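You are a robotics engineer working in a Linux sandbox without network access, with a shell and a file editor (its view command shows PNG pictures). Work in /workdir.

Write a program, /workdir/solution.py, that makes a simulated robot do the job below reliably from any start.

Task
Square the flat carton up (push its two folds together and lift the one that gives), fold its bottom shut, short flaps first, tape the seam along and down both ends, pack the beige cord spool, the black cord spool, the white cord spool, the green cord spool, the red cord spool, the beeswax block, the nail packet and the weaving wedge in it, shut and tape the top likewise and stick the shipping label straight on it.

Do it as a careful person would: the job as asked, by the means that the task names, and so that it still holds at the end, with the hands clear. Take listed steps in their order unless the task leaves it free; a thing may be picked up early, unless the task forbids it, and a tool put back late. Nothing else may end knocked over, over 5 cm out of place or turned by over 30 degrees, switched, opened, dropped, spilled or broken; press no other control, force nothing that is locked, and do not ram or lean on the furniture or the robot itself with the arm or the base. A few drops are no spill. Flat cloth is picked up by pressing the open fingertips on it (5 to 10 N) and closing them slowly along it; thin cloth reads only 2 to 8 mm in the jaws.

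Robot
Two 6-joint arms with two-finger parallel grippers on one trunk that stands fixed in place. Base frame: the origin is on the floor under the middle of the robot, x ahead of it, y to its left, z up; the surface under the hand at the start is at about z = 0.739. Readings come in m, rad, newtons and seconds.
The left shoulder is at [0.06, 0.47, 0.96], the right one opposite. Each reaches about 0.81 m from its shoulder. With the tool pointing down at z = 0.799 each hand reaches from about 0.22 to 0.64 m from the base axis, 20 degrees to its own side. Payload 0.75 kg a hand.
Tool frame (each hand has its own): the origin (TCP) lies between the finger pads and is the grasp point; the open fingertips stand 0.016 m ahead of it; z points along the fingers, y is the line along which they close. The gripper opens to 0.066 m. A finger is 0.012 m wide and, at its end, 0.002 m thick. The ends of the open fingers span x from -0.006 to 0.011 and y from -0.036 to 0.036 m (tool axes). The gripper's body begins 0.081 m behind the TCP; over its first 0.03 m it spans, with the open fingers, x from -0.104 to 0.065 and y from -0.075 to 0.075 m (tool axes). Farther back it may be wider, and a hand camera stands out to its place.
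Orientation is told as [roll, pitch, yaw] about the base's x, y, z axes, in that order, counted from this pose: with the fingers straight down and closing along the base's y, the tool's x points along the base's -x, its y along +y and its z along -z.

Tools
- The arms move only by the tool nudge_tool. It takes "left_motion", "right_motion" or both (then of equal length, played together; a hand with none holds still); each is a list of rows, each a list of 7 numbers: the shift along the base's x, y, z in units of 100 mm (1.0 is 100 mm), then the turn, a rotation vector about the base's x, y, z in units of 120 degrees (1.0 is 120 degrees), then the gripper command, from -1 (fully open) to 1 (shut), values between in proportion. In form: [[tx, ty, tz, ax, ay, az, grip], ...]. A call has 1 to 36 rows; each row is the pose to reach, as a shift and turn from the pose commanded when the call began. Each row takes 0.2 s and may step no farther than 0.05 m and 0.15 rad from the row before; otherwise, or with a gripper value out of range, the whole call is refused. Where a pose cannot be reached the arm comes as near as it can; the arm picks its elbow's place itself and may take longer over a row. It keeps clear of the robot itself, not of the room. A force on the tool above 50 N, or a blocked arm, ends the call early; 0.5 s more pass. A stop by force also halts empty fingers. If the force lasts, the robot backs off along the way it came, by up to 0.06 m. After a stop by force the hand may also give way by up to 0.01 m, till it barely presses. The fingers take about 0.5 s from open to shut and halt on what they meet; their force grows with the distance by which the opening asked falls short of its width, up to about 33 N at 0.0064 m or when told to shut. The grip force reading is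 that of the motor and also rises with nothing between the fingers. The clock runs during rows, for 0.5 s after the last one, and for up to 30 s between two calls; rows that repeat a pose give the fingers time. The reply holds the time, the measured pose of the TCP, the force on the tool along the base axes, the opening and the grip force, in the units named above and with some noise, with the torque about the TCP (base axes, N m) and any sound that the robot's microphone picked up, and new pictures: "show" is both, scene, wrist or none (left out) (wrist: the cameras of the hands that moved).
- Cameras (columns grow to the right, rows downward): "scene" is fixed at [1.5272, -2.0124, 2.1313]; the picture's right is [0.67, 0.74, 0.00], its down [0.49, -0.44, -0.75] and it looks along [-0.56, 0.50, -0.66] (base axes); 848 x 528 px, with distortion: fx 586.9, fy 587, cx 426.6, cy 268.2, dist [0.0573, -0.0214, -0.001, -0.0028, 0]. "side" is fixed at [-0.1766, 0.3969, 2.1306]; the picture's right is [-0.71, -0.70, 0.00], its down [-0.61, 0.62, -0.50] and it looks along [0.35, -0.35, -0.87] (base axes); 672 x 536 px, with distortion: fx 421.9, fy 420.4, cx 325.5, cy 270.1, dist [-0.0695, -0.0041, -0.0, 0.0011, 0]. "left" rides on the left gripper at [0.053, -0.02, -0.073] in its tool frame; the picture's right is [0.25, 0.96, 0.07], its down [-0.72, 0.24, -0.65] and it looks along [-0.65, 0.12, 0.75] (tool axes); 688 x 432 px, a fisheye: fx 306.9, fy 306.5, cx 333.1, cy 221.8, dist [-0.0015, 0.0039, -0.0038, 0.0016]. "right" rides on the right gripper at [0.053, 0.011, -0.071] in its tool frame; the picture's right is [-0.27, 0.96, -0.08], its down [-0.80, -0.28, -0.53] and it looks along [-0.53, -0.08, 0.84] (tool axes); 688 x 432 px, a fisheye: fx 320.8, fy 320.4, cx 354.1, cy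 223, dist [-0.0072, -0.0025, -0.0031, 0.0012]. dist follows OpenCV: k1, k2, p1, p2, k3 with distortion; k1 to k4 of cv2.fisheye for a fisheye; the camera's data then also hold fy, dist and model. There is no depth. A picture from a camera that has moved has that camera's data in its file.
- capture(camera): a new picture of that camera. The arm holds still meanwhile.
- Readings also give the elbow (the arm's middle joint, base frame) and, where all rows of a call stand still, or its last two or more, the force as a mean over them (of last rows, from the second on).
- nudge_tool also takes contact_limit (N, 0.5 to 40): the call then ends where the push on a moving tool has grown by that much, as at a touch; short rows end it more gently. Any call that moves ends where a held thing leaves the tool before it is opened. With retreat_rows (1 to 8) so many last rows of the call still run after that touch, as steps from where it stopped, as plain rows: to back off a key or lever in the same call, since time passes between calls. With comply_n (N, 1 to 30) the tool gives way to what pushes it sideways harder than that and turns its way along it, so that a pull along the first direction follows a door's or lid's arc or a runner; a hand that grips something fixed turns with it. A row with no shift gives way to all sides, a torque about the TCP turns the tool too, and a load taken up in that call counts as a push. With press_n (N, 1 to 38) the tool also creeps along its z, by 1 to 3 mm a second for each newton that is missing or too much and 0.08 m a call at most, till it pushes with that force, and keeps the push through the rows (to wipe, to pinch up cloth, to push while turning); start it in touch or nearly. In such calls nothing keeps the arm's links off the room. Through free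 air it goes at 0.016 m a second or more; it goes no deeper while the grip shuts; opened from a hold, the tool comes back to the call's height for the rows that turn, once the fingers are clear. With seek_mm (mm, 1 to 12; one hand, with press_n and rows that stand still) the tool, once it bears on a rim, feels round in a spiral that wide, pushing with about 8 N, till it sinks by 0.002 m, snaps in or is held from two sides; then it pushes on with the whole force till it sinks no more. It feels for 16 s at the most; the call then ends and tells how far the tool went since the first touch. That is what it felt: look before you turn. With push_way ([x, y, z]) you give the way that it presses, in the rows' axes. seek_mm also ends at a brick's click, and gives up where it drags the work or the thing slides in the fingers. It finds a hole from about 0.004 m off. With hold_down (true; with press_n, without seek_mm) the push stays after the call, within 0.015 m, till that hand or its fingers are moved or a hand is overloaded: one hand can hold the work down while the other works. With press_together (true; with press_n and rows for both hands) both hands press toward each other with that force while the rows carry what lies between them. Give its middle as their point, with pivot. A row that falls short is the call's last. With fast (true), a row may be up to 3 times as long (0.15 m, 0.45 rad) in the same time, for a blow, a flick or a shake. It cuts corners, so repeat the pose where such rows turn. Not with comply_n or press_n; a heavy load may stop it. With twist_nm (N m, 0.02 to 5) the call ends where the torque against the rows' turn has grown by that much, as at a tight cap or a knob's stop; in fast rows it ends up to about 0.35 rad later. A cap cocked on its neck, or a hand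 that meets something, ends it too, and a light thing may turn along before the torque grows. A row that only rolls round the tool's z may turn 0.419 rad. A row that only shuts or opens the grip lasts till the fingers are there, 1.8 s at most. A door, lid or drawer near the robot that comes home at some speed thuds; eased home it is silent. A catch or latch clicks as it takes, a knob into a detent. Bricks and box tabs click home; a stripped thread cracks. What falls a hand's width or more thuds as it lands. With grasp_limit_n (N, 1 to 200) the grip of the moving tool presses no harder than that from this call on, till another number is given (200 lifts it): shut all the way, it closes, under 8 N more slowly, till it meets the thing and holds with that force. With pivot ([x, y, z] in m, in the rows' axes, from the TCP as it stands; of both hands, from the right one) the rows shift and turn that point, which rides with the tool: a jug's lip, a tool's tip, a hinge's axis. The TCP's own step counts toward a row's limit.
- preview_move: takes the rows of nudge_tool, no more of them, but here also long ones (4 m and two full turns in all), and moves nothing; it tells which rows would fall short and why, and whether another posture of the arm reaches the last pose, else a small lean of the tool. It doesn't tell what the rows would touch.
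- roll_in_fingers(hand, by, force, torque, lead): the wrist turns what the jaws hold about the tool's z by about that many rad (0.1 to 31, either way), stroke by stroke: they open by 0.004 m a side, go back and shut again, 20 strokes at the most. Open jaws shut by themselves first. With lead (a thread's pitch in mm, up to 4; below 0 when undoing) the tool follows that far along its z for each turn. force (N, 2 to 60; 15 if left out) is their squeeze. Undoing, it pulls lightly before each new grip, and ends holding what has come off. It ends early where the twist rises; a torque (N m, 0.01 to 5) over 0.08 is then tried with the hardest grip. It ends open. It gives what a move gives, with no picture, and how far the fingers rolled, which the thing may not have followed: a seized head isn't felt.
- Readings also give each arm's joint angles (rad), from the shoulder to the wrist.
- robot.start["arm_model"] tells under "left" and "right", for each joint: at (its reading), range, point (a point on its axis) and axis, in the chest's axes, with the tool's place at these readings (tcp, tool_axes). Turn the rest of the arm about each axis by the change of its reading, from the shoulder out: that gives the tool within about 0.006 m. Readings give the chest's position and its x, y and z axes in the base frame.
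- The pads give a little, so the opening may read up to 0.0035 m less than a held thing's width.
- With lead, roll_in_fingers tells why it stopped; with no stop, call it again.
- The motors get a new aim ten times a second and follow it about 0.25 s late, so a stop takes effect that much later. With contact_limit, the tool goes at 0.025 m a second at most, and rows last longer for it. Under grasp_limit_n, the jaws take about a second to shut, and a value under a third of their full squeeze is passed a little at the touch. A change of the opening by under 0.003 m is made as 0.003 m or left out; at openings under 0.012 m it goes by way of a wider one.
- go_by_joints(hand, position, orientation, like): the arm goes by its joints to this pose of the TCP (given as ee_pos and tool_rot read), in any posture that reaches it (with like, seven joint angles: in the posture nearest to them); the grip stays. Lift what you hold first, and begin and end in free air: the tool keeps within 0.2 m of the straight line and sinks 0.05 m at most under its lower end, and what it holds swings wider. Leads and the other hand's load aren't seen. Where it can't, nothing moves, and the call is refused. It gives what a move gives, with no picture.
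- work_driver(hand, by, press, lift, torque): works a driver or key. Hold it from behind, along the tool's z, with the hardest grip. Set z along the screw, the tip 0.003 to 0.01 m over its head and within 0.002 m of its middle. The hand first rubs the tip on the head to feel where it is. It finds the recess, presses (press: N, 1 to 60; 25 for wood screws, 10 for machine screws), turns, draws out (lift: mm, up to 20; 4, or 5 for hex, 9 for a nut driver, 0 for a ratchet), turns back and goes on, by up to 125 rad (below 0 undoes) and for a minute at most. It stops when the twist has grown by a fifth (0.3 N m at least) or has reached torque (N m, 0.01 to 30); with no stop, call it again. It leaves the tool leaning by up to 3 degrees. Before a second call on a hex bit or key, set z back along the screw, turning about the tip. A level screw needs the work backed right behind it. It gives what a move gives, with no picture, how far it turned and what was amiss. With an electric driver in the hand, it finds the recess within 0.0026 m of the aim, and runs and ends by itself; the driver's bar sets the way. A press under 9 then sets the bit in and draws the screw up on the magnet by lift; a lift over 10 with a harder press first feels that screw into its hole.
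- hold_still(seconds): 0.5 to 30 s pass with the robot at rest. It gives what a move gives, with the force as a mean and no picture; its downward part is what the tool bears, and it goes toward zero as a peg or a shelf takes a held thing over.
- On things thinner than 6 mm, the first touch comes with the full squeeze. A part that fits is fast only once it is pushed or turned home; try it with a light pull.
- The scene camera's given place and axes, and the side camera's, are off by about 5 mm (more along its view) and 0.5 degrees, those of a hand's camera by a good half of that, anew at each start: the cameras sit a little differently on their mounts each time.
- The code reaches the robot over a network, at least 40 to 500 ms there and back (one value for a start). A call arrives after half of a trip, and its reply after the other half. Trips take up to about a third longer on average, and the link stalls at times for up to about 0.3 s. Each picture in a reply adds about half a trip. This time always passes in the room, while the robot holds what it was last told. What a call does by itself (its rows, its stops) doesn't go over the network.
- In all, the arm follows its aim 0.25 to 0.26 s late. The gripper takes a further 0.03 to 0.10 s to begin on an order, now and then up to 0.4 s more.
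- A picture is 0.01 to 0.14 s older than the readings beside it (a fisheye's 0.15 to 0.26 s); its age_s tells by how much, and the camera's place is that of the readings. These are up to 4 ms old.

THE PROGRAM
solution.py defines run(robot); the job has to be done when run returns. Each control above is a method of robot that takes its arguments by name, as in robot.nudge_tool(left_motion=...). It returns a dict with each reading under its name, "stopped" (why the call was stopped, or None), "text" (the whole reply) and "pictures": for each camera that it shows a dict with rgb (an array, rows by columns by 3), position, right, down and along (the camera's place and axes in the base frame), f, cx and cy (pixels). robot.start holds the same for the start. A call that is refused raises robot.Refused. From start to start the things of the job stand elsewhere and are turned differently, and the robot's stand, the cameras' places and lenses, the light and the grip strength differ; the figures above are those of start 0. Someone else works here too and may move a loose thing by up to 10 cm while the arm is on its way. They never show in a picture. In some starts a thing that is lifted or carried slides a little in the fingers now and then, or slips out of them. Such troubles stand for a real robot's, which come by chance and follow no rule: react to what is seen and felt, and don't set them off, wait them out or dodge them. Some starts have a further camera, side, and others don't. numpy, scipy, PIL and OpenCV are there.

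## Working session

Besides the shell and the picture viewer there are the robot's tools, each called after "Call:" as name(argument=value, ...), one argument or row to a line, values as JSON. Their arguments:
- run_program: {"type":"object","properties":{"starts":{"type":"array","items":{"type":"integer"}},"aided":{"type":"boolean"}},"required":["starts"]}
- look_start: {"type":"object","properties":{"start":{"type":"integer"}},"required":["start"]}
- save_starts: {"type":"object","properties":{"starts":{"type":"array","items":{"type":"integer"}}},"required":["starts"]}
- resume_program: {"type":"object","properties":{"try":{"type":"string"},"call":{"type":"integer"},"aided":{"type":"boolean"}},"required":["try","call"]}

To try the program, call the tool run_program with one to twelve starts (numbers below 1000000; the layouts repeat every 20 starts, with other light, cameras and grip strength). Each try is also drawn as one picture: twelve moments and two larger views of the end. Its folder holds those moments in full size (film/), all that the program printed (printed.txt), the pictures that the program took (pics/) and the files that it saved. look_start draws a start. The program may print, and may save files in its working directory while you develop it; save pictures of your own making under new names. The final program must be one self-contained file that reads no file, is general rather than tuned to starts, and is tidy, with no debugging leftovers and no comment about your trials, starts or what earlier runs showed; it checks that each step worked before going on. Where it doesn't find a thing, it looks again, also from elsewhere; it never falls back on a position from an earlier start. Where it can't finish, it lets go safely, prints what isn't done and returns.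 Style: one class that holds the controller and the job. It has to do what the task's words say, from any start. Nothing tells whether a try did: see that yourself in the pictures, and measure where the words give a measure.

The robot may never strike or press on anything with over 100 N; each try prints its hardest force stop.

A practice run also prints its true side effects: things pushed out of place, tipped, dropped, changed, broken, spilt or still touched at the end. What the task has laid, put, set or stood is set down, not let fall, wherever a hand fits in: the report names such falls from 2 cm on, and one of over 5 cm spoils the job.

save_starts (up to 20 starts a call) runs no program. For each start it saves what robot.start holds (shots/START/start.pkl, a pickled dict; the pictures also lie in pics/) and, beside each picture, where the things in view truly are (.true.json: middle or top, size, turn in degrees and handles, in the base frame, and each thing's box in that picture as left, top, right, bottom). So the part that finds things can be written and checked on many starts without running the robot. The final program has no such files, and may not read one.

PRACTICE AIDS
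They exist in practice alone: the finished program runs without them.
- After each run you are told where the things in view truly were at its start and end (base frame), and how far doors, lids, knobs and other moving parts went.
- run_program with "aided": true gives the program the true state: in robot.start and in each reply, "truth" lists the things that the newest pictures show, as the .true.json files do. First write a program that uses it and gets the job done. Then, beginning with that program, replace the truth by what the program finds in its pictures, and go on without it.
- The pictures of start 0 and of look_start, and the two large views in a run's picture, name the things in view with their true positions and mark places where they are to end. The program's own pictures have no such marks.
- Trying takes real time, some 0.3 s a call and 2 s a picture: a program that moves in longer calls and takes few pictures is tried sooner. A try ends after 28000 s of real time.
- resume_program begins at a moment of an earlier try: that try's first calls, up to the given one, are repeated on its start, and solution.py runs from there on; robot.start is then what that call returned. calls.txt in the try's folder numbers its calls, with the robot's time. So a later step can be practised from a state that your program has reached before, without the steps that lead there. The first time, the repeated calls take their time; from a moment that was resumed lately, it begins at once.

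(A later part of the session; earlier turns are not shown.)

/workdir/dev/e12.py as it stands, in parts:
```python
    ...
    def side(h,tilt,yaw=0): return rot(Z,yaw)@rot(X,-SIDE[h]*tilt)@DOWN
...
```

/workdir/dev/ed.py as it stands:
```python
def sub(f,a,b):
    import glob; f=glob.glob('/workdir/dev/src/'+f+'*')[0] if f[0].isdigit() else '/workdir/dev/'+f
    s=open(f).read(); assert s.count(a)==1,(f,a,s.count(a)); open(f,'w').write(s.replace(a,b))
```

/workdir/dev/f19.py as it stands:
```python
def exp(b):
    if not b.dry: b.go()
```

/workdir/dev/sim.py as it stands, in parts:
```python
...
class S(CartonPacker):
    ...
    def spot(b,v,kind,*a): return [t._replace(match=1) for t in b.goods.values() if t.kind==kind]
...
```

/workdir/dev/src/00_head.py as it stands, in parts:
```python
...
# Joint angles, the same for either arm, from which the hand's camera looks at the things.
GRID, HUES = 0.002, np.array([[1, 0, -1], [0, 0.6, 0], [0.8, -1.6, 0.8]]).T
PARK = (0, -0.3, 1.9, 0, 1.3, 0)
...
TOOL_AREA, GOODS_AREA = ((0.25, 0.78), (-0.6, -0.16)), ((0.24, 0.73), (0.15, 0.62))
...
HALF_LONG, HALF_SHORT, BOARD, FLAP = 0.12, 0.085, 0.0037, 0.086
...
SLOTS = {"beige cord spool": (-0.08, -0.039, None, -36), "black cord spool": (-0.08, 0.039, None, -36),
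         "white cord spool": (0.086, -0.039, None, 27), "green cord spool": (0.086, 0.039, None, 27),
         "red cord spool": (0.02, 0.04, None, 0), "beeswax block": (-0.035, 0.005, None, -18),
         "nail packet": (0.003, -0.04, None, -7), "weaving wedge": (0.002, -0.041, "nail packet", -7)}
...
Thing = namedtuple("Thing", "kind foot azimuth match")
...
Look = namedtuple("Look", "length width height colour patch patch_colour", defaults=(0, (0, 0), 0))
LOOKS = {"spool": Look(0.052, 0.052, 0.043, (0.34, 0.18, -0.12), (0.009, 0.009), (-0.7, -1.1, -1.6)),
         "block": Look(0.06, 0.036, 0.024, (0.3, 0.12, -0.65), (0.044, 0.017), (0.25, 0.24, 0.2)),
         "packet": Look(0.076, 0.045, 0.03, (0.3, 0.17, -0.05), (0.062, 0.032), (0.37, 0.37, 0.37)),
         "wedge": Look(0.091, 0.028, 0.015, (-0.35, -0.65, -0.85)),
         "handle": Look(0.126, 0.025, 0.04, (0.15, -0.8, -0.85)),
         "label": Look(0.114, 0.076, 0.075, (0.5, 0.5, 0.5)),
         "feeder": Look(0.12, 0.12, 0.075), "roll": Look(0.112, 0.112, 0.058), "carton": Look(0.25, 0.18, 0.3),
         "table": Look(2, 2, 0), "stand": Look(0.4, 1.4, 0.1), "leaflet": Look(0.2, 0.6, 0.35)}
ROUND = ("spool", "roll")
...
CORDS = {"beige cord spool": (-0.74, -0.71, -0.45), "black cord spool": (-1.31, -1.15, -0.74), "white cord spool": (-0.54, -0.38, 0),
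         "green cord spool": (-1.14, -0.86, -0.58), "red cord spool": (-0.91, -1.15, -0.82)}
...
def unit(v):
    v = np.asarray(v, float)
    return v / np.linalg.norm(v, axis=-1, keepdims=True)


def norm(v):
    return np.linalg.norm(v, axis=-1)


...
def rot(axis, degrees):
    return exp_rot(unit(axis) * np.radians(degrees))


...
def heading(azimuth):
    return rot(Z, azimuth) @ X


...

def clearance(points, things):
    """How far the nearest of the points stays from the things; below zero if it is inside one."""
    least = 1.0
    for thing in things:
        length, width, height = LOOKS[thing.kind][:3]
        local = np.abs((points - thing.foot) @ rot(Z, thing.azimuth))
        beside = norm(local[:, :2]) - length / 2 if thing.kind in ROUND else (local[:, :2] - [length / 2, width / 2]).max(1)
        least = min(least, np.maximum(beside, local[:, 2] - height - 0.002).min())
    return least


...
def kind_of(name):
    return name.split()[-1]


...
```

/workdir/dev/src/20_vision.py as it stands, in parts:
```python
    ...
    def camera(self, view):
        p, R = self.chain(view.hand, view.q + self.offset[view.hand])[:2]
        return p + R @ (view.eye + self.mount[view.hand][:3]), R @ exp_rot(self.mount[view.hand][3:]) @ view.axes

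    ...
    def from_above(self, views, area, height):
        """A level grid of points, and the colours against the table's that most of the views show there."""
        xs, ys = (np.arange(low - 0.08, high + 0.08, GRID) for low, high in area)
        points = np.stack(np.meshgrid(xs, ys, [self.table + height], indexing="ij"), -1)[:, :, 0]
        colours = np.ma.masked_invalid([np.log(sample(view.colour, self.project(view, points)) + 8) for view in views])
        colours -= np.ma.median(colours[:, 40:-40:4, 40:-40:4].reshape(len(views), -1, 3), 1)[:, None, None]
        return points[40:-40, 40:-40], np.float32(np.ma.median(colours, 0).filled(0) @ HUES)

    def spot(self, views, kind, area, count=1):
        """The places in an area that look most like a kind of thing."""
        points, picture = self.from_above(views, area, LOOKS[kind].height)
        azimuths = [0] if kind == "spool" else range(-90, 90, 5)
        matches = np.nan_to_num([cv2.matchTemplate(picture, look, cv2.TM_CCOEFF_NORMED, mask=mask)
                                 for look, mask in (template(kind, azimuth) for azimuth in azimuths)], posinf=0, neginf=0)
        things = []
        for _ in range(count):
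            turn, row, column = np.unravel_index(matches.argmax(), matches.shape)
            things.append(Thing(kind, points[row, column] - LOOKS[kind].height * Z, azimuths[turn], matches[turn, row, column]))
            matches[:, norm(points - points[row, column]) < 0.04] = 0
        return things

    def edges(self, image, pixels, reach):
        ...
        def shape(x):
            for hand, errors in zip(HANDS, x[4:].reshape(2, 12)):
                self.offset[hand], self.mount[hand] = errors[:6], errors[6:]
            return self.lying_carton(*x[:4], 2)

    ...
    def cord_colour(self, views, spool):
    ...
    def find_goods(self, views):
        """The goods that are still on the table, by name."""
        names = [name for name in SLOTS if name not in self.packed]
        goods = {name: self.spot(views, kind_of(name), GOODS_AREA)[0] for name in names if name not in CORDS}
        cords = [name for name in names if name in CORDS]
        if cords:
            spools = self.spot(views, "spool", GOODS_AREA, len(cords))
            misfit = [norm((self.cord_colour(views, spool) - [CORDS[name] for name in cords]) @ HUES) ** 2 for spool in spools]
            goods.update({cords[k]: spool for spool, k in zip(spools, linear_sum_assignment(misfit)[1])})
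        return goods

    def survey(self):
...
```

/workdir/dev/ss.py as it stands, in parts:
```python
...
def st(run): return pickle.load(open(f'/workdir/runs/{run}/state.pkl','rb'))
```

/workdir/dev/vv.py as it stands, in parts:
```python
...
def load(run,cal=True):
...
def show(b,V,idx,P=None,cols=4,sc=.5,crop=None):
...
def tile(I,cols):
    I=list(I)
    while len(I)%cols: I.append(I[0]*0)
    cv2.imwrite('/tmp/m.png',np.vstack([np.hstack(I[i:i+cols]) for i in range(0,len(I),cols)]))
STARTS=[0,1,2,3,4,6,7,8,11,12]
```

```bash
cd /workdir && cat dev/gd.py; echo ------; cat dev/ge.py; echo ------; cat dev/vv.py; echo -----; cat dev/ed.py; echo ----; cat dev/s.sh dev/lg.sh dev/fm.sh; cat dev/pm.py dev/ss.py; ls dev/*.pkl; ls runs | tail -25; df -h /workdir | tail -1
```

```text
# build goods dataset -> dev/gd.pkl : per set, rectified log colours per kind + truth in program's frame
import sys; sys.path.insert(0,'/workdir/dev')
from vv import *
D=[]
for run,sets in [(f'063_start{s}',[range(21,28)]) for s in STARTS]+[('068_start2',[range(20,26)]),('068_start11',[range(20,26)]),('068_start7',[range(20,26),range(95,101)])]:
    b,V,T=load(run)
    for idx in sets:
        vs=[V[i] for i in idx if V[i] is not None and V[i].hand=='left']; T={}
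        for i in idx: T.update(b.TT[i])
        R={}
        for k in('spool','block','packet','wedge'):
            xs,ys=(np.arange(l-.08,h+.08,GRID) for l,h in GOODS_AREA); P=np.stack(np.meshgrid(xs,ys,[b.table+LOOKS[k].height],indexing='ij'),-1)[:,:,0]
            R[k]=np.float16([sample(v.colour,b.project(v,P)) for v in vs])
        D.append((run[1:3]+'_'+str(b.st),R,{n:np.array(T[n]['centre'][:2]) for n in SLOTS if n in T},P[40:-40,40:-40,:2]))
pickle.dump(D,open('/workdir/dev/gd.pkl','wb'))
------
import sys; sys.path.insert(0,'/workdir/dev')
from vv import *
import off,warnings; warnings.simplefilter('ignore')
D=pickle.load(open('/workdir/dev/gd.pkl','rb'))
def pics(mode):
    out=[]
    for n,R,T,P in D:
        o={}
        for k,c in R.items():
            c=np.log(np.float32(c)+8); s=c[:,40:-40:4,40:-40:4].reshape(len(c),-1,3)
            if mode: w=s[...,0]-s[...,2]; s=np.where((w<np.nanmedian(w,1,keepdims=True))[...,None],s,np.nan)
            o[k]=np.ma.median(np.ma.masked_invalid(c-np.nanmedian(s,1)[:,None,None]),0).filled(0)
        out.append(o)
    return out
def ev(PI,kind,score,az=None):
    r=[]
    for (n,R,T,P),o in zip(D,PI):
        m=np.max([score(o[kind],kind,a) for a in ([0] if kind=='spool' else range(-90,90,10))],0)
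        t=[p for k,p in T.items() if kind_of(k)==kind]; d=np.array([norm(P-p) for p in t])
        r.append((min(m[x<.025].max() for x in d),m[d.min(0)>.04].max(),m[np.min([norm(P-p) for p in T.values()],0)>.045].max()))
    r=np.array(r); print(kind,' '.join('%d/%d/%d'%tuple(100*x) for x in r),'| min %.2f gap %.2f %.2f'%(r[:,0].min(),(r[:,0]-r[:,1]).min(),(r[:,0]-r[:,2]).min()))
def ncc(H):
    def f(p,kind,a):
        off.HUES=H; t,m=template(kind,a); return np.nan_to_num(cv2.matchTemplate(np.float32(p@H),t,cv2.TM_CCOEFF_NORMED,mask=m),posinf=0,neginf=0)
    return f
if __name__=='__main__':
    print([d[0] for d in D]); PI=pics(1); pickle.dump(PI,open('/workdir/dev/gpi.pkl','wb'))
    for w in (1,.4):
        for k in('spool','block','packet','wedge'): ev(PI,k,ncc(HUES*[w,1,w]))
    tile([np.clip(128*np.exp(o['packet']),0,255).astype('u1')[::-1,::-1,::-1][25:-25,25:-25] for o in PI],5)
------
# offline views: from vv import *; b,V,T=load('063_start0')
import sys,time,json; sys.path.insert(0,'/workdir/dev')
import os; os.path.exists("/tmp/m.png") and os.remove("/tmp/m.png")
from off import *
def load(run,cal=True):
    st=int(run.split('start')[1]); L=pickle.load(open(f'/workdir/runs/{run}/log.pkl','rb'))[0]
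    class R: start=pickle.load(open(f'/workdir/shots/{st%20}/start.pkl','rb'))
    b=CartonPacker(R()); b.st=st; V=[]; T={}; b.TT=[]
    for c,o,r in L:
        b.reading=o; b.robot.hold_still=lambda seconds:o; b.robot.capture=lambda camera:r; V.append(b.view(c) if c in HANDS else None); t={t['name']:t for t in r.get('truth') or []}; T.update(t); b.TT.append(t)
    b.rgb=[r['pictures'][c]['rgb'] for c,o,r in L]
    if cal:
        if run<'064': C=pickle.load(open('/workdir/dev/calib2.pkl','rb'))[st]
        else: S=pickle.load(open(f'/workdir/runs/{run}/state.pkl','rb')); C=S[max(S)]
        b.offset,b.mount,b.table=C['offset'],C['mount'],C['table']
    return b,V,T
def show(b,V,idx,P=None,cols=4,sc=.5,crop=None):
    I=[]
    for i in idx:
        im=b.rgb[i][...,::-1].copy(); im[np.isnan(V[i].colour[...,0]),0]|=96
        if crop is not None:
            c=b.project(V[i],np.array(crop[0])); M=np.array([[sc,0,crop[1]/2-sc*c[0]],[0,sc,crop[1]/2-sc*c[1]]]); im=cv2.warpAffine(im,M,(crop[1],crop[1]),flags=cv2.INTER_CUBIC)
        else: M=np.array([[sc,0,0],[0,sc,0]]); im=cv2.resize(im,None,fx=sc,fy=sc,interpolation=cv2.INTER_AREA)
        if P is not None:
            for u,v in (b.project(V[i],P).reshape(-1,2)*sc+M[:,2]).round().astype(int):
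                if 0<=u<im.shape[1] and 0<=v<im.shape[0]: im[v,u]=(0,255,0)
        cv2.putText(im,'%d:%d'%(b.st,i),(3,13),0,.45,(0,255,255),1); I.append(im)
    if cols: tile(I,cols)
    return I
def tile(I,cols):
    I=list(I)
    while len(I)%cols: I.append(I[0]*0)
    cv2.imwrite('/tmp/m.png',np.vstack([np.hstack(I[i:i+cols]) for i in range(0,len(I),cols)]))
STARTS=[0,1,2,3,4,6,7,8,11,12]
-----
def sub(f,a,b):
    import glob; f=glob.glob('/workdir/dev/src/'+f+'*')[0] if f[0].isdigit() else '/workdir/dev/'+f
    s=open(f).read(); assert s.count(a)==1,(f,a,s.count(a)); open(f,'w').write(s.replace(a,b))
----
cd /workdir; date +%H:%M; n=$(ls -d runs/*|sort|tail -1|cut -d_ -f1); for d in ${n}_*; do echo; echo $d; grep -E '^(==|TROUBLE|FAIL|END|SOUNDS)' $d/log.txt | sed -E 's/^== STEP ([0-9]+) .* (#[0-9]+) t([0-9]+) pic([0-9]+)/S\1\2p\4/; s/,? rip/r/g; s/[]['"'"'(),]//g' | cut -c1-170 | tr '\n' ' '; done
# lg.sh run from-pattern to-pattern : squeezed log
sed -n "/$2/,/$3/p" /workdir/runs/$1/log.txt | tr -s ' ' | sed 's/\[ /[/g; s/ None//g' | cut -c1-${W:-160}
# zoomed film of last run: fm.sh [start]
cd /workdir; n=$(ls -d runs/*|sort|tail -1|cut -d_ -f1); python3 - $(ls -d ${n}_start${1:-*}|head -1) <<'P'
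import sys,glob,cv2,numpy as np,pickle
d=sys.argv[1]; st=int(d.split('start')[1]); p=pickle.load(open(f'shots/{st%20}/start.pkl','rb'))['pictures']['scene']
try: p=pickle.load(open(d+'/scene.pkl','rb'))
except Exception: pass
e=np.array([.4,0,.88])-p['position']; z=e@p['along']; x,y=p['cx']+p['f']*(e@p['right'])/z,p['cy']+p['f']*(e@p['down'])/z; w=p['f']*.42/z; I=[]
for f in sorted(glob.glob(d+'/film/[01]*.png'))[:12]:
    im=cv2.imread(f); k=im.shape[1]/p['rgb'].shape[1]; im=cv2.resize(im[max(0,int(k*(y-w*.75))):int(k*(y+w*.75)),max(0,int(k*(x-w))):int(k*(x+w))],(320,240),interpolation=cv2.INTER_CUBIC); cv2.putText(im,f.split('_')[-1][:-4],(3,13),0,.45,(0,255,255),1); I.append(im)
while len(I)%4: I.append(I[0]*0)
cv2.imwrite('/tmp/m.png',np.vstack([np.hstack(I[i:i+4]) for i in range(0,len(I),4)]))
P
# pm.py cols scale run:idx,idx ...  montage of captured pictures
import sys,cv2,glob,numpy as np
I=[]; n=int(sys.argv[1]); sc=float(sys.argv[2])
for a in sys.argv[3:]:
    r,k=a.split(':')
    for d in sorted(glob.glob('/workdir/runs/'+r)):
        for i in eval('np.r_[%s]'%k.replace('-',':')):
            im=cv2.resize(cv2.imread(glob.glob(d+'/c%02d_*'%i)[0]),(int(688*sc),int(432*sc)),interpolation=cv2.INTER_AREA); cv2.putText(im,'%s:%d'%(d.split('start')[1],i),(3,13),0,.45,(0,255,255),1); I.append(im)
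while len(I)%n: I.append(I[0]*0)
cv2.imwrite('/tmp/m.png',np.vstack([np.hstack(I[i:i+n]) for i in range(0,len(I),n)]))
import pickle,sys,numpy as np,types
from collections import namedtuple
m=types.ModuleType('cp'); sys.modules['cp']=m
m.Thing=namedtuple('Thing','kind foot azimuth match'); m.Box=namedtuple('Box','rim azimuth'); m.Step=namedtuple('Step','point R at gap push')
np.set_printoptions(precision=3,suppress=True,linewidth=200)
def st(run): return pickle.load(open(f'/workdir/runs/{run}/state.pkl','rb'))
dev/cal1.pkl
dev/calib.pkl
dev/calib2.pkl
dev/calib3.pkl
dev/gd.pkl
dev/gpi.pkl
dev/mark_air.pkl
dev/mark_down.pkl
dev/mark_flap0.pkl
dev/mark_gun.pkl
dev/mark_held.pkl
dev/mark_short0.pkl
dev/mark_shut0.pkl
dev/mark_sq90.pkl
dev/mark_stand.pkl
dev/mark_stand0.pkl
dev/mark_stand11.pkl
dev/mark_stand3.pkl
dev/mark_tape1.pkl
dev/mark_up0.pkl
dev/mark_up11.pkl
dev/obs.pkl
062_start0
063_start0
063_start1
063_start11
063_start12
063_start2
063_start3
063_start4
063_start6
063_start7
063_start8
064_start11
064_start2
064_start6
064_start7
065_start11
065_start2
065_start7
066_start7
067_start11
067_start2
067_start7
068_start11
068_start2
068_start7
/dev/vda        252G  4.5G   77G   6% /
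```

```bash
cd /workdir && cat dev/fuzz.py; cat dev/dry3.py
```

```text
# fuzz.py n : kinematic feasibility of all steps under random offsets and places
import sys,traceback; sys.path.insert(0,'/workdir/dev')
from sim import *
import sim
S.command=CartonPacker.command
def swing(b,h,q,pace=1): b.play({h:[(q,b.gap[h],0*Z,b.at[h])]})
S.swing=swing
def find_box(b):
    [b.look(h,BOX_LOOKS) for h in HANDS]; k=1 if b.fresh else .35; b.fresh=False
    b.box=Box(b.box.rim+k*np.r_[rng.uniform(-.015,.015,2),0],b.box.azimuth+k*rng.uniform(-7,7)); b.seen_at=b.reading['time']; b.flaps=b.next_flaps*np.ones(4)
S.find_box=find_box
def sits(b): b.gun=np.r_[rng.uniform(-.003,.008),0,rng.uniform(-.003,.01),rng.normal(0,.03),rng.uniform(-.16,.03),rng.normal(0,.03)]; return True
S.gun_sits_well=sits
verbose()
from collections import Counter; C=Counter()
for k in range(*map(int,sys.argv[1:])):
    rng=np.random.default_rng(k); st=[0,1,2,3,4,6,7,8,11,12][k%10]; b=make(st)
    b.offset={h:rng.normal(0,[.015,.008,.008,.05,.05,.05]) for h in HANDS}; b.joints=lambda h:b.aim[h]
    b.tools=[t._replace(foot=t.foot+np.r_[rng.normal(0,.008,2),0],azimuth=t.azimuth+rng.normal(0,3)) for t in b.tools]
    for name,step in b.steps()[1:]:
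        b.fresh=True; b.next_flaps={'fold':np.array([86,46]*2),'tape':90,'stic':90}.get(name[:4],0)
        try: step()
        except Trouble as e:
            f=[f for f in traceback.extract_tb(e.__traceback__) if f.name not in('move','line','nearest','both','ready','ready_both','posture','roll')][-1]
            C[name[:12],f.name,f.lineno,str(e)[:32]]+=1; print(k,b.aim['right'][3:].round(1),end=' '); b.gun=np.zeros(6)
            if not b.box: break
print(); src=''.join(open(f).read() for f in sorted(glob.glob('/workdir/dev/src/[0-8]*.py'))).split('\n')
for k,v in C.most_common(): print(v,*k,'::',src[k[2]-1].strip()[:90])
import sys,os,pickle
st=sys.argv[1] if len(sys.argv)>1 else '0'
os.makedirs(f'/tmp/dry_start{st}',exist_ok=True); os.chdir(f'/tmp/dry_start{st}')
G={}; exec(compile(open('/workdir/solution.py').read(),'solution.py','exec'),G); np=G['np']; BB=[]
class R:
    dry=True; start=pickle.load(open(f'/workdir/shots/{st}/start.pkl','rb'))
    def o(s,**k):
        b=BB[0]; o=dict(s.start); o['text']=''; o['stopped']=None; o.pop('truth',0)
        for h in('left','right'):
            o[h+'_joint angles']=np.insert(b.aim[h]-b.offset[h],2,0)
            if h+'_motion' in k:
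                r=np.r_[np.zeros((1,7)),k[h+'_motion']]; Rs=[G['exp_rot'](x[3:6]*np.radians(120)) for x in r]
                assert np.linalg.norm(np.diff(r[:,:3],axis=0),axis=1).max()<.5 and max(np.linalg.norm(G['log_rot'](a@c.T)) for a,c in zip(Rs,Rs[1:]))<.15,'row too long'
        return o
    nudge_tool=go_by_joints=hold_still=o
sys.path.insert(0,'/workdir/dev'); from hull import hull
cmd=G['CartonPacker'].command; WARN={}
def command(b,h,q):
    p,R,P,_=b.chain(h,q); W=np.r_[p+hull(b.gap[h])@R.T,P[3:4]-[0,0,.03]]; t=getattr(b,'table',.739)
    for name,d in (('table',W[8:,2]-t),('platform',np.maximum(W[:,0]-.2,W[:,2]-.833)),('leaflet',np.maximum(.68-W[:,0],np.abs(W[:,1]-.12)-.3)),
                   ('feeder',np.maximum(np.maximum(.43-W[:,0],W[:,1]+np.interp(W[:,0],[.45,.55],[.24,.17])),W[:,2]-t-.078)),('goods',np.maximum(np.maximum(np.interp(W[:,0],[.45,.6],[.245,.16])-W[:,1],.23-W[:,0]),W[:,2]-t-.047))):
        if d.min()<.012: k=(b.n+1,h,name); WARN[k]=min(WARN.get(k,1),d.min())
    return cmd(b,h,q)
G['CartonPacker'].command=command
e=G['exp']
def exp(b): BB.append(b); e(b)
G['exp']=exp; G['run'](R()); print('dry',open('log.txt').read().split('\n')[-2])
print(' '.join('#%d%s:%s%d'%(k[0],k[1][0],k[2],v*1000) for k,v in WARN.items()))
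```

```bash
cd /workdir && python3 - <<'E'
import json,glob
from collections import Counter
C=Counter()
for s in range(20):
    N=set()
    for f in glob.glob(f'shots/{s}/pics/*.true.json'):
        d=json.load(open(f)); d=d if isinstance(d,list) else d.get('things',d)
        N|={t['name'] for t in d}
    C.update(N)
print(C)
E
cat dev/off.py; cat dev/sim.py
```

```text
Counter({'red cord spool': 20, 'flat carton inside': 20, 'black cord spool': 20, 'shipping label': 20, 'flat carton': 20, 'beeswax block': 20, 'beige cord spool': 20, 'flat carton front bottom flap': 20, 'flat carton back wall': 20, 'flat carton left bottom flap': 20, 'nail packet': 20, 'weaving wedge': 20, 'flat carton back bottom flap': 20, 'green cord spool': 20, 'white cord spool': 20, 'flat carton left wall': 17, 'flat carton back top flap': 2, 'flat carton right bottom flap': 1})
# offline helper: from off import *
import sys,os,pickle,glob
os.makedirs('/tmp/dry_start0',exist_ok=True); os.chdir('/tmp/dry_start0')
exec(''.join(open(f).read() for f in sorted(glob.glob('/workdir/dev/src/[0-8]*.py'))))
np.set_printoptions(precision=3,suppress=True,linewidth=200)
class _R: start=pickle.load(open('/workdir/shots/0/start.pkl','rb'))
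b=CartonPacker(_R()); b.table=.739
import types; sys.modules['cp']=_m=types.ModuleType('cp'); log=lambda *a:0
for _c in (Thing,Box,Step): _c.__module__='cp'; setattr(_m,_c.__name__,_c)
# kinematic dry run against the true obstacles of all layouts: from sim import *; b=make(st); ...; report()
import sys; sys.path.insert(0,'/workdir/dev')
import off
from off import *
O=pickle.load(open('/workdir/dev/obs.pkl','rb')); off.log=lambda *a:0; W={}
ALL=[Thing(*t)._replace(match=st) for st in O for t in O[st][1]]
class S(CartonPacker):
    def command(b,h,q):
        p,R=b.chain(h,q)[:2]; P=hand_points(Step(p,R,0*Z,b.gap[h])); f=sys._getframe()
        while f.f_code.co_name in('command','play','move','both','swing','ready','ready_both','look','grip','settle'): f=f.f_back
        D=[('table',P[48:,2].min()-b.table,''),('platform',np.maximum(P[:,0]-.2,P[:,2]-.833).min(),'')]
        if P[:,2].min()<b.table+.09 and b.check: P=P[P[:,2]<b.table+.09]; D+=[(t.kind,clearance(P,[t._replace(foot=np.r_[t.foot[:2],b.table])]),t.match) for t in b.obs if norm(P-t.foot).min()<.13]
        if sys._getframe(2).f_code.co_name=='swing':
            A=hand_points(Step(p,R,0*Z,b.gap[h])); o=HANDS[h=='left']
            if b.box: D.append(('BOX',clearance(A,b.obstacles()[-1:]),''))
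            D.append(('HAND',norm(A[::3,None]-hand_points(Step(*b.chain(o,b.aim[o])[:2],0*Z,b.gap[o]))[::2]).min()-.02,''))
        for n,d,st in D:
            k=(f.f_code.co_name,f.f_lineno-f.f_code.co_firstlineno,h[0],n)
            if d<b.margin and d<W.get(k,(1,))[0]: W[k]=(d,st)
        return super().command(h,q)
    def dbg(b,*a): pass
    troll=tgun=cap=say=inbox=tlabel=dbg
    def view(b,h,**k): return None
    def fit(b,v,f,s,g,*a): return np.array(g,float),1
    def grip(b,h,gap,*a,**k):
        f=sys._getframe(1); w=LOOKS[f.f_locals['good'].kind].width if 'good' in f.f_locals else .022
        super().grip(h,gap or w,*a,**k); return w
    def gun_sits_well(b): return True
    def find_tools(b,v): return b.tools
    def spot(b,v,kind,*a): return [t._replace(match=1) for t in b.goods.values() if t.kind==kind]
    def find_box(b): [b.look(h,BOX_LOOKS) for h in HANDS]
def make(st,all=False):
    class R:
        start=off._R.start
        def nudge_tool(s,**k):
            o=dict(b.reading); o['text']='heard: rip snap'; o['stopped']=None
            for h in HANDS: o[h+'_joint angles']=np.insert(b.aim[h],2,0)
            b.fast+=k.get('fast',0); b.t+=.7+.2*len(k.get('left_motion',k.get('right_motion',[])))+k.get('seconds',0)
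            o['time']=b.t; return o
        hold_still=go_by_joints=nudge_tool
    b=S(R()); b.flat=O[st][0]; b.table=b.flat[2]; T=[Thing(*t)._replace(match=st) for t in O[st][1]]; b.obs=ALL if all else T; b.tools=[t for k in('label','handle','feeder','roll') for t in T if t.kind==k]; b.goods=dict(zip(SLOTS,[t for k in('spool','block','packet','wedge') for t in T if t.kind==k])); b.margin=.008; b.t=b.fast=0; b.check=True
    b.aim={h:np.array(PARK,float) for h in HANDS}; return b
def report():
    for k,v in W.items(): print(*k,'%d'%(v[0]*1000),'st',v[1],end=' | ')
    print(); W.clear()
def show(b,h,steps,bend):
    r=b.range[h]; b.range[h]=r*0+[-9,9]; Q=[b.solve(h,s.point-s.R@s.at,s.R,bend) for s in steps]; b.range[h]=r
    print(h,bend,'off',b.offset[h][3:].round(2),*[q if q is None else '(%.1f %.1f %.1f)'%tuple(q[3:]) for q in Q])
def verbose():
    P=S.posture; Mv=S.move
    def posture(b,h,steps,*a):
        try: return P(b,h,steps,*a)
        except Trouble:
            if sys._getframe(1).f_code.co_name!='gun_steps' and not hasattr(b,'told'): b.told=1; [show(b,h,steps,k) for k in(1,-1)]
            raise
    def move(b,**k):
        try: return Mv(b,**k)
        except Trouble as e:
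            h=str(e).split()[1]; s=k[h] if isinstance(k[h],list) else [k[h]]; show(b,h,[b.here(h)]+s,int(np.sign(b.aim[h][4]))); raise
    S.posture=posture; S.move=move
```

```bash
cd /workdir && for s in 2 7 11; do echo $s; grep -E '^(beige|black|white|green|red|bees|nail|weav|TROUBLE|width)' runs/068_start$s/log.txt | tr -s ' ' | sed 's/ cord spool//; s/\[ /[/g' | cut -c1-110 | awk '/^width/{printf " w%.3f\n",$2;next}{printf "%s%s",(p?"\n":""),$0;p=0}' | cut -c1-330; done
```

```text
2
beige [0.414 0.34 0.736] 0.9 [0. 0. 0.] 0.61 w0.051
black [0.302 0.35 0.736] 0.84 [0. 0. 0.] 0.73 w0.051
white [0.384 0.452 0.736] 0.86 [0. 0. 0.] 0.7 w0.051
green [0.272 0.436 0.736] 0.78 [0. 0. 0.] 0.81 w0.051
red [0.452 0.448 0.736] 0.85 [-0.002 -0.002 0. ] 0.72 w0.051
beeswax block [0.57 0.388 0.736] 0.71 [0.002 0.004 0. ] 0.74 w0.038
nail packet [0.498 0.366 0.736] 0.86 [0. 0. 0.] 0.74 w0.043
weaving wedge [0.522 0.502 0.736] 0.77 [0.004 -0.002 0. ] 0.87 w0.029
TROUBLE #464 [('fold', 777), ('bring', 840), ('shove_box', 857)] Trouble('a move fell short')TROUBLE #487 [('fold', 777), ('bring', 840), ('shove_box', 857)] Trouble('a move fell short')
7
TROUBLE #256 [('tape', 1020), ('bring', 840), ('shove_box', 857)] Trouble('a move fell short')beige [0.57 0.272 0.742] 0.5 [0.006 0.012 0. ] 0.45TROUBLE #451 [('pack', 1075), ('pick', 1050)] Trouble('the beige is not where it was')beige [0.568 0.276 0.742] 0.47 [0.002 0.008 0. ] 0.43 w0.034
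black [0.5 0.262 0.742] 0.65 [0. 0. 0.] 0.65 w0.051
white [0.548 0.358 0.742] 0.58 [-0.074 -0.022 0. ] 0.47TROUBLE #529 [('pack', 1075), ('pick', 1050)] Trouble('the white is not where it was')white [0.55 0.278 0.742] 0.75 [0.002 -0.002 0. ] 0.83 w0.052
green [0.398 0.352 0.742] 0.52 [-0.006 0.002 0. ] 0.76 w0.051
red [0.468 0.334 0.742] 0.6 [-0.004 0.002 0. ] 0.63 w0.052
beeswax block [0.602 0.542 0.742] 0.48 [-0.01 0.014 0. ] 0.4TROUBLE #642 [('pack', 1075), ('pick', 1050)] Trouble('the beeswax block is not where it was')beeswax block [0.604 0.542 0.742] 0.47 [-0.01 0.014 0. ] 0.4TROUBLE #686 [('pack', 1075), ('pick', 1050)] Trouble('the beeswax block is not where it was')beeswax block [0.52 0.
11
beige [0.326 0.336 0.735] 0.8 [-0.006 -0.004 0. ] 0.52 w0.050
black [0.424 0.406 0.735] 0.82 [-0.002 0.004 0. ] 0.54 w0.050
white [0.5 0.408 0.735] 0.86 [0. 0. 0.] 0.89 w0.051
green [0.328 0.406 0.735] 0.79 [-0.002 0. 0. ] 0.88 w0.051
red [0.408 0.34 0.735] 0.82 [-0.004 0. 0. ] 0.81 w0.050
beeswax block [0.504 0.306 0.735] 0.89 [0. 0.002 0. ] 0.87 w0.035
nail packet [0.63 0.384 0.735] 0.81 [0.002 0. 0. ] 0.71 w0.050
weaving wedge [0.598 0.256 0.735] 0.67 [0.008 0.002 0. ] 0.78 w0.032
```

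```bash
cd /workdir && python3 - <<'E'
import sys; sys.path.insert(0,'dev')
from ed import sub
sub('00','np.array([[1, 0, -1], [0, 0.6, 0], [0.8, -1.6, 0.8]]).T','np.array([[0.7, 0, -0.7], [0, 0.6, 0], [0.34, -0.68, 0.34]]).T')
sub('00','''def clearance(points, things):
    """How far the nearest of the points stays from the things; below zero if it is inside one."""
    least = 1.0
    for thing in things:
        length, width, height = LOOKS[thing.kind][:3]
        local = np.abs((points - thing.foot) @ rot(Z, thing.azimuth))
        beside = norm(local[:, :2]) - length / 2 if thing.kind in ROUND else (local[:, :2] - [length / 2, width / 2]).max(1)
        least = min(least, np.maximum(beside, local[:, 2] - height - 0.002).min())
    return least
''','''def distances(points, things):
    """How far each of the points is from the nearest of the things; below zero if it is inside one."""
    least = np.ones(points.shape[:-1])
    for thing in things:
        length, width, height = LOOKS[thing.kind][:3]
        local = np.abs((points - thing.foot) @ rot(Z, thing.azimuth))
        beside = norm(local[..., :2]) - length / 2 if thing.kind in ROUND else (local[..., :2] - [length / 2, width / 2]).max(-1)
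        least = np.minimum(least, np.maximum(beside, local[..., 2] - height - 0.002))
    return least


def clearance(points, things):
    return distances(points, things).min()
''')
sub('00','"carton": Look(0.25, 0.18, 0.3),','"carton": Look(0.25, 0.18, 0.3), "flat": Look(0.273, 0.414, 0.014),')
sub('20','''        colours -= np.ma.median(colours[:, 40:-40:4, 40:-40:4].reshape(len(views), -1, 3), 1)[:, None, None]
''','''        for colour in colours:
            shown = colour[::3, ::3].compressed().reshape(-1, 3)
            coolest = shown[np.argsort(shown[:, 0] - shown[:, 2])[:len(shown) // 2]]
            colour -= np.median(coolest, 0) if len(coolest) else 0
''')
sub('20','''    def spot(self, views, kind, area, count=1):
        """The places in an area that look most like a kind of thing."""
        points, picture = self.from_above(views, area, LOOKS[kind].height)
        azimuths = [0] if kind == "spool" else range(-90, 90, 5)
        matches = np.nan_to_num([cv2.matchTemplate(picture, look, cv2.TM_CCOEFF_NORMED, mask=mask)
                                 for look, mask in (template(kind, azimuth) for azimuth in azimuths)], posinf=0, neginf=0)
        things = []
        for _ in range(count):
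            turn, row, column = np.unravel_index(matches.argmax(), matches.shape)
            things.append(Thing(kind, points[row, column] - LOOKS[kind].height * Z, azimuths[turn], matches[turn, row, column]))
            matches[:, norm(points - points[row, column]) < 0.04] = 0
        return things
''','''    def spot(self, views, kind, area, count=1, taken=()):
        """The places in an area, apart from those taken, that look most like a kind of thing."""
        points, picture = self.from_above(views, area, LOOKS[kind].height)
        feet, azimuths = points - LOOKS[kind].height * Z, [0] if kind in ROUND else range(-90, 90, 5)
        matches = np.nan_to_num([[cv2.matchTemplate(picture, look, way, mask=mask) for way in (cv2.TM_CCOEFF_NORMED, cv2.TM_CCORR_NORMED)]
                                 for look, mask in (template(kind, azimuth) for azimuth in azimuths)], posinf=0, neginf=0).min(1)
        things = []
        for _ in range(count):
            matches[:, distances(feet, [*taken, *things]) < 0.012] = -1
            turn, row, column = np.unravel_index(matches.argmax(), matches.shape)
            things.append(Thing(kind, feet[row, column], azimuths[turn], matches[turn, row, column]))
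        return things
''')
sub('20','''        names = [name for name in SLOTS if name not in self.packed]
        goods = {name: self.spot(views, kind_of(name), GOODS_AREA)[0] for name in names if name not in CORDS}
        cords = [name for name in names if name in CORDS]
        if cords:
            spools = self.spot(views, "spool", GOODS_AREA, len(cords))
            misfit = [norm((self.cord_colour(views, spool) - [CORDS[name] for name in cords]) @ HUES) ** 2 for spool in spools]
            goods.update({cords[k]: spool for spool, k in zip(spools, linear_sum_assignment(misfit)[1])})
        return goods
''','''        goods, names = {}, [name for name in SLOTS if name not in self.packed]
        carton = (Thing("carton", np.r_[self.box.rim[:2], self.table], self.box.azimuth, 1) if self.box else
                  Thing("flat", self.flat[:3] - HALF_SHORT * heading(self.flat[3] + 90), self.flat[3], 1))
        cords = [name for name in names if name in CORDS]
        if cords:
            spools = self.spot(views, "spool", GOODS_AREA, len(cords), [carton])
            misfit = [norm((self.cord_colour(views, spool) - [CORDS[name] for name in cords]) @ HUES) ** 2 for spool in spools]
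            goods = {cords[k]: spool for spool, k in zip(spools, linear_sum_assignment(misfit)[1])}
        for name in names[len(cords):]:
            goods[name], = self.spot(views, kind_of(name), GOODS_AREA, 1, [carton, *goods.values()])
        return goods
''')
E
cat > dev/gf.py <<'E'
# evaluate find_goods on logged views: gf.py [run:a-b ...]
import sys; sys.path.insert(0,'/workdir/dev')
from vv import *
A=[(a.split(':')[0],range(*map(int,a.split(':')[1].split('-')))) for a in sys.argv[1:]] or [(f'063_start{s}',range(21,28)) for s in STARTS]+[(f'068_start{s}',range(20,26)) for s in(2,7,11)]
CC=[]
for run,idx in A:
    b,V,T=load(run); vs=[V[i] for i in idx]; T={}
    for i in idx: T.update(b.TT[i])
    b.flat=pickle.load(open('/workdir/dev/obs.pkl','rb'))[b.st][0] if run<'064' else [v['flat'] for v in pickle.load(open(f'/workdir/runs/{run}/state.pkl','rb')).values() if v['flat'] is not None][0]
    t=time.time(); G=b.find_goods(vs); t=time.time()-t; out=[]
    for n in SLOTS:
        g=G[n]; m=min((k for k in SLOTS if k in T),key=lambda k:norm(T[k]['centre'][:2]-g.foot[:2])); d=norm(T[m]['centre'][:2]-g.foot[:2])
        out.append('%d%s'%(g.match*100,'!FAR' if d>.025 else '' if m==n else '!'+m[:3]))
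        if n in CORDS: CC.append((run,m,b.cord_colour(vs,g)))
    print(run,*out,'%.1fs'%t)
pickle.dump(CC,open('/tmp/cc.pkl','wb'))
E
python3 dev/gf.py
```

```text
063_start0 82 81 90 69 78 88 89 61 4.5s
063_start1 78 78 86 87 65 89 74 80 4.4s
063_start2 71 88 87 92 88 72 83 81 4.4s
063_start3 86 90 84 88 74 68 82 71 4.5s
063_start4 88 82 89 92 86 59 81 62 4.5s
063_start6 75 75 85 90 86 76 84 63 4.6s
063_start7 74 79 85 63 66 84 76 65 4.5s
063_start8 82 81 80 77 77 78 80 77 4.4s
063_start11 77!bla 72!gre 77!red 72!whi 69!bei 73 77 70 4.4s
063_start12 89 86 89 92 82 81 74 81 4.4s
068_start2 94!gre 90 90 81!bei 88 71 82 73 4.4s
068_start7 66 78 80 57 76 87 75 64 4.4s
068_start11 87 86 90 84 86 89 85 62 4.4s
```

```bash
cd /workdir && python3 - <<'E'
import pickle,numpy as np
np.set_printoptions(precision=2,suppress=True,linewidth=200)
C=pickle.load(open('/tmp/cc.pkl','rb'))
R={}
for r,n,c in C: R.setdefault(r,{})[n[:3]]=c
for r,d in R.items(): print(r[1:3],r[9:].ljust(2),*['%s%s'%(k,(d[k]*100).round().astype(int)) for k in('bei','bla','whi','gre','red') if k in d])
E
```

```text
63 0  bei[-55 -65 -63] bla[-142 -134 -102] whi[-26 -16   6] gre[-137 -115 -112] red[ -96 -142 -129]
63 1  bei[-59 -66 -68] bla[-143 -131 -100] whi[-39 -29  -7] gre[-106  -86  -83] red[-106 -148 -137]
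63 2  bei[-50 -51 -37] bla[-149 -134 -103] whi[-51 -39 -10] gre[-120  -92  -80] red[-101 -131 -118]
63 3  bei[-120 -126 -118] bla[-190 -173 -137] whi[-28  -7  31] gre[-146 -113 -101] red[ -97 -141 -116]
63 4  bei[-78 -82 -77] bla[-153 -142 -118] whi[-39 -26   1] gre[-105  -83  -81] red[ -71 -113  -93]
63 6  bei[-72 -78 -76] bla[-165 -153 -125] whi[-24 -10  12] gre[-115  -93  -90] red[ -74 -118  -97]
63 7  bei[-53 -67 -60] bla[-123 -139 -132] whi[-30 -29 -10] gre[-109  -94  -91] red[ -62 -113  -91]
63 8  bei[-105 -110 -107] bla[-130 -117  -90] whi[-28 -16  11] gre[-106  -79  -66] red[-106 -141 -127]
63 11 bei[-38 -43 -45] bla[-60 -54 -44] whi[-44 -33 -17] gre[-78 -61 -55] red[43 45 53]
63 12 bei[-63 -65 -56] bla[-165 -149 -128] whi[-63 -44 -24] gre[-120  -89  -88] red[ -82 -127  -93]
68 2  bei[-60 -60 -47] bla[-159 -144 -114] whi[-43 -28   4] gre[-80 -80 -80] red[ -97 -137 -119]
68 7  bei[-66 -82 -74] bla[-123 -146 -132] whi[-24 -28 -11] gre[-94 -87 -86] red[ -52 -107  -86]
68 11 bei[-61 -63 -55] bla[-155 -140 -116] whi[-59 -44 -26] gre[-116  -86  -78] red[-80 -80 -80]
```

```bash
cd /workdir && python3 - <<'E'
import sys; sys.path.insert(0,'dev')
from ed import sub
sub('20','''        colours = []
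        for view in views:
            toward = self.camera(view)[0] - spool.foot
''','''        """The colour of a spool's cord against its wood, from the views that see it most from the side."""
        colours = []
        for view in sorted(views, key=lambda view: unit(self.camera(view)[0] - spool.foot)[2]):
            toward = self.camera(view)[0] - spool.foot
''')
sub('20','''            colours.extend(cord - wood if norm(toward[:2]) > 0.45 * toward[2] else np.nan * cord)
        return np.ma.median(np.ma.masked_invalid(colours), 0).filled(-0.8)
''','''            colours.extend((cord - wood)[(cord - wood).sum(1) < 0.1])
        return np.median(colours[:24], 0) if colours else np.full(3, -0.8)
''')
sub('00','''{"beige cord spool": (-0.74, -0.71, -0.45), "black cord spool": (-1.31, -1.15, -0.74), "white cord spool": (-0.54, -0.38, 0),
         "green cord spool": (-1.14, -0.86, -0.58), "red cord spool": (-0.91, -1.15, -0.82)}''','''{"beige cord spool": (-0.65, -0.7, -0.62), "black cord spool": (-1.5, -1.4, -1.15), "white cord spool": (-0.4, -0.28, -0.04),
         "green cord spool": (-1.15, -0.92, -0.85), "red cord spool": (-0.87, -1.28, -1.09)}''')
E
python3 dev/gf.py | grep '!'
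```

```text
063_start11 69 72!gre 77!bla 72!whi 77 73 77 70 4.9s
068_start11 86!red 86 90 84 87!bei 89 85 62 4.9s
```

```bash
cd /workdir && python3 - <<'E'
import sys; sys.path.insert(0,'dev')
from vv import *
b,V,T=load('068_start11'); b.flat=np.array([.45,.1,b.table,0]); G=b.find_goods(V[20:26]); I=[]
for n in('beige cord spool','red cord spool'):
    I+=show(b,V,range(20,26),None,0,1.6,(G[n].foot+.02*Z,150)); print([b.cord_colour([v],G[n]).round(1) for v in V[20:26]])
tile(I,6)
E
```

```text
[array([-0.8, -0.8, -0.8]), array([-0.7, -1. , -0.9], dtype=float32), array([-0.1, -0.1, -0.1], dtype=float32), array([-0.8, -0.8, -0.8]), array([-0.2, -0.2, -0.2], dtype=float32), array([-0.3, -0.4, -0.3], dtype=float32)]
[array([-0.8, -0.8, -0.8]), array([-0.6, -0.6, -0.6], dtype=float32), array([-0., -0., -0.], dtype=float32), array([0., 0., 0.], dtype=float32), array([-0.5, -0.5, -0.4], dtype=float32), array([-0.5, -0.5, -0.4], dtype=float32)]
```

View /tmp/m.png

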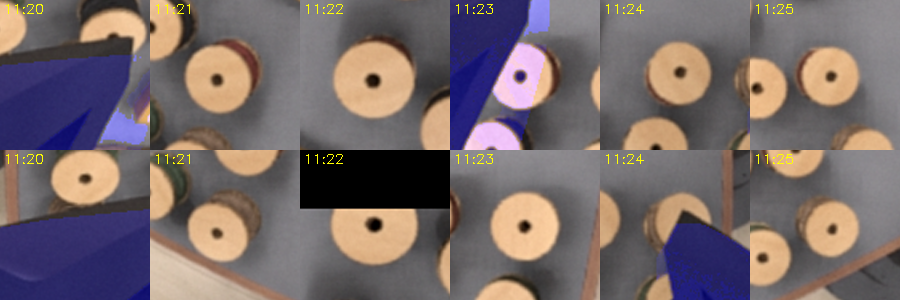

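```bash
cd /workdir && python3 - <<'E'
import sys; sys.path.insert(0,'dev')
from ed import sub
sub('20','colours[:24]','colours[:14]')
sub('20','0.021 * ring + 0.013 * Z','0.0215 * ring + 0.011 * Z')
E
python3 dev/gf.py | grep '!'
```

```text
063_start7 74 63!gre 79!bla 85!whi 66 84 76 65 5.0s
063_start8 77!red 81 80 77 82!bei 78 80 77 5.0s
```

```bash
cd /workdir && python3 - <<'E'
import sys; sys.path.insert(0,'dev')
from ed import sub
sub('20','colours[:14]','colours')
sub('20','0.0215 * ring + 0.011 * Z','0.021 * ring + 0.013 * Z')
sub('20','''            colours.extend((cord - wood)[(cord - wood).sum(1) < 0.1])
''','''            if not colours or norm(toward[:2]) > 0.45 * toward[2]:
                colours.extend((cord - wood)[(cord - wood).sum(1) < 0.3])
''')
E
python3 dev/gf.py | grep '!'; cat > dev/tf.py <<'E'
# evaluate find_tools
import sys; sys.path.insert(0,'/workdir/dev')
from vv import *
A=[(a.split(':')[0],range(*map(int,a.split(':')[1].split('-')))) for a in sys.argv[1:]] or [(f'063_start{s}',range(8,13)) for s in STARTS]+[(f'068_start{s}',range(9,12)) for s in(2,7,11)]
for run,idx in A:
    b,V,T=load(run); vs=[V[i] for i in idx]; T={}
    for i in idx: T.update(b.TT[i])
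    o=[]
    for k,t in(('label',T['shipping label']['centre']),('handle',T['red tape gun']['handles'][0])):
        a=b.spot(vs,k,TOOL_AREA,2); o.append('%d/%d %dmm'%(a[0].match*100,a[1].match*100,1000*norm(a[0].foot[:2]-t[:2])))
    print(run[1:3],b.st,*o,end=' | ')
E
python3 dev/tf.py
```

```text
063_start11 77!red 77 72 72 69!bei 73 77 70 5.1s
63 0 83/51 7mm 86/42 6mm | 63 1 51/48 135mm 87/38 3mm | 63 2 81/50 5mm 89/46 4mm | 63 3 76/44 9mm 84/42 7mm | 63 4 81/47 9mm 85/42 8mm | 63 6 78/65 7mm 81/37 9mm | 63 7 86/53 10mm 81/39 4mm | 63 8 92/58 5mm 71/32 1mm | 63 11 92/50 19mm 85/50 17mm | 63 12 61/59 4mm 87/44 5mm | 68 2 76/54 2mm 80/53 3mm | 68 7 75/58 10mm 86/40 6mm | 68 11 86/57 12mm 84/46 9mm | 
```

```bash
cd /workdir && python3 - <<'E'
import sys; sys.path.insert(0,'dev')
from vv import *
import off; I=[]
for s in(1,12,6,3):
    b,V,T=load(f'063_start{s}'); P,p=b.from_above(V[8:13],TOOL_AREA,.075); c=p@np.linalg.inv(HUES)
    I.append(np.clip(128*np.exp(c),0,255).astype('u1')[::-1,::-1,::-1]); t=T['shipping label']['centre']; i=np.unravel_index(norm(P[...,:2]-t[:2]).argmin(),P.shape[:2]); print(c[i[0]+30:i[0]+50,i[1]+30:i[1]+50].mean((0,1)))
tile(I,4)
E
```

```text
[0.189 0.182 0.213]
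[0.238 0.214 0.172]
[0.438 0.318 0.264]
[0.339 0.333 0.346]
```

View /tmp/m.png

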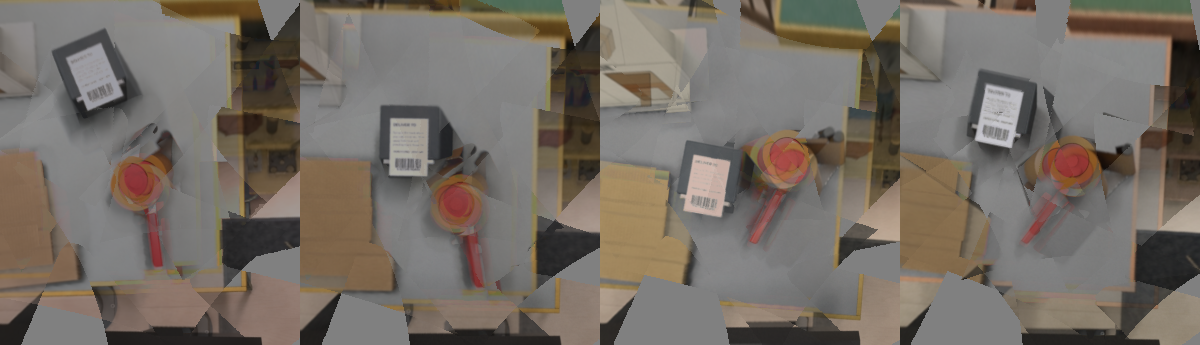

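```bash
cd /workdir && python3 - <<'E'
import sys; sys.path.insert(0,'dev')
from ed import sub
sub('00','''# How things look from above: their size, the size of a patch in the middle, and the colours of both (log ratios to the table's).
Look = namedtuple("Look", "length width height colour patch patch_colour", defaults=(0, (0, 0), 0))''','''# How things look from above: size and colour, those of a patch in the middle, and the colour around (log ratios to the table's).
Look = namedtuple("Look", "length width height colour patch patch_colour around", defaults=(0, (0, 0), 0, -0.22))''')
sub('00','Look(0.114, 0.076, 0.075, (0.5, 0.5, 0.5))','Look(0.114, 0.076, 0.075, (0.3, 0.3, 0.3), around=-0.5)')
sub('00','look.colour, -0.22))','look.colour, look.around))')
E
python3 dev/tf.py
```

```text
63 0 84/58 7mm 86/42 6mm | 63 1 81/53 7mm 87/38 3mm | 63 2 88/51 5mm 89/46 4mm | 63 3 89/50 9mm 84/42 7mm | 63 4 87/51 9mm 85/42 8mm | 63 6 77/63 7mm 81/37 9mm | 63 7 88/53 10mm 81/39 4mm | 63 8 80/47 5mm 71/32 1mm | 63 11 84/50 19mm 85/50 17mm | 63 12 85/56 4mm 87/44 5mm | 68 2 87/55 2mm 80/53 3mm | 68 7 81/58 10mm 86/40 6mm | 68 11 79/55 12mm 84/46 9mm | 
```

```bash
cd /workdir && grep -B1 -A0 'TROUBLE #464' runs/068_start2/log.txt | cut -c1-420; python3 - <<'E'
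import sys; sys.path.insert(0,'dev')
from ss import *
for r,ns in(('068_start2',(462,463,464,486,487)),('068_start7',(255,256))):
    S=st(r)
    for n in ns:
        s=S[n]; print(n,'sent',s['sent']['right'].round(2),'read',np.array(s['reading']['right_joint angles'])[[0,1,3,4,5,6]].round(2),'| L',s['sent']['left'].round(2))
print(s['range']['right'].T)
E
```

```text
   TEXT #464: right hand out of reach, approached as far as the arm can: row 3 (row 3: the arm can't take that pose from this posture; short by 0.013 m and 0.035 rad)
TROUBLE #464 [('fold', 777), ('bring', 840), ('shove_box', 857)] Trouble('a move fell short')
462 sent [ 0.2  -0.01  1.58  1.2   1.32  1.95] read [ 0.21 -0.    1.59  1.18  1.32  1.95] | L [ 0.31  0.29  1.67  0.64  1.37 -1.94]
463 sent [ 0.85 -0.09  2.15  0.4   0.43 -0.54] read [ 0.85 -0.07  2.15  0.4   0.44 -0.54] | L [ 0.31  0.29  1.67  0.64  1.37 -1.94]
464 sent [ 0.83  0.31  2.38 -0.53 -0.43  0.33] read [ 0.84  0.12  2.26  0.11  0.03 -0.27] | L [ 0.25  0.59  1.78  0.87  1.2  -2.32]
486 sent [ 0.86 -0.09  2.15  0.39  0.43 -0.53] read [ 0.85 -0.07  2.15  0.4   0.44 -0.54] | L [ 0.31  0.29  1.67  0.63  1.38 -1.94]
487 sent [ 0.83  0.31  2.38 -0.52 -0.43  0.33] read [ 0.84  0.12  2.26  0.17  0.02 -0.33] | L [ 0.25  0.6   1.77  0.87  1.21 -2.32]
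255 sent [ 0.83 -0.11  2.47 -0.69 -0.14  0.67] read [ 0.83 -0.09  2.47 -0.69 -0.13  0.67] | L [ 0.36  0.74  1.14  0.86  1.62 -2.02]
256 sent [ 0.84 -0.31  2.05  0.12  0.7  -0.11] read [ 0.83 -0.12  2.42 -0.82 -0.01  0.81] | L [ 0.41  0.62  0.8   0.72  1.87 -1.69]
[[-3.054 -1.815  0.035 -3.054 -1.833 -3.054]
 [ 3.054  1.222  3.107  3.054  2.199  3.054]]
```

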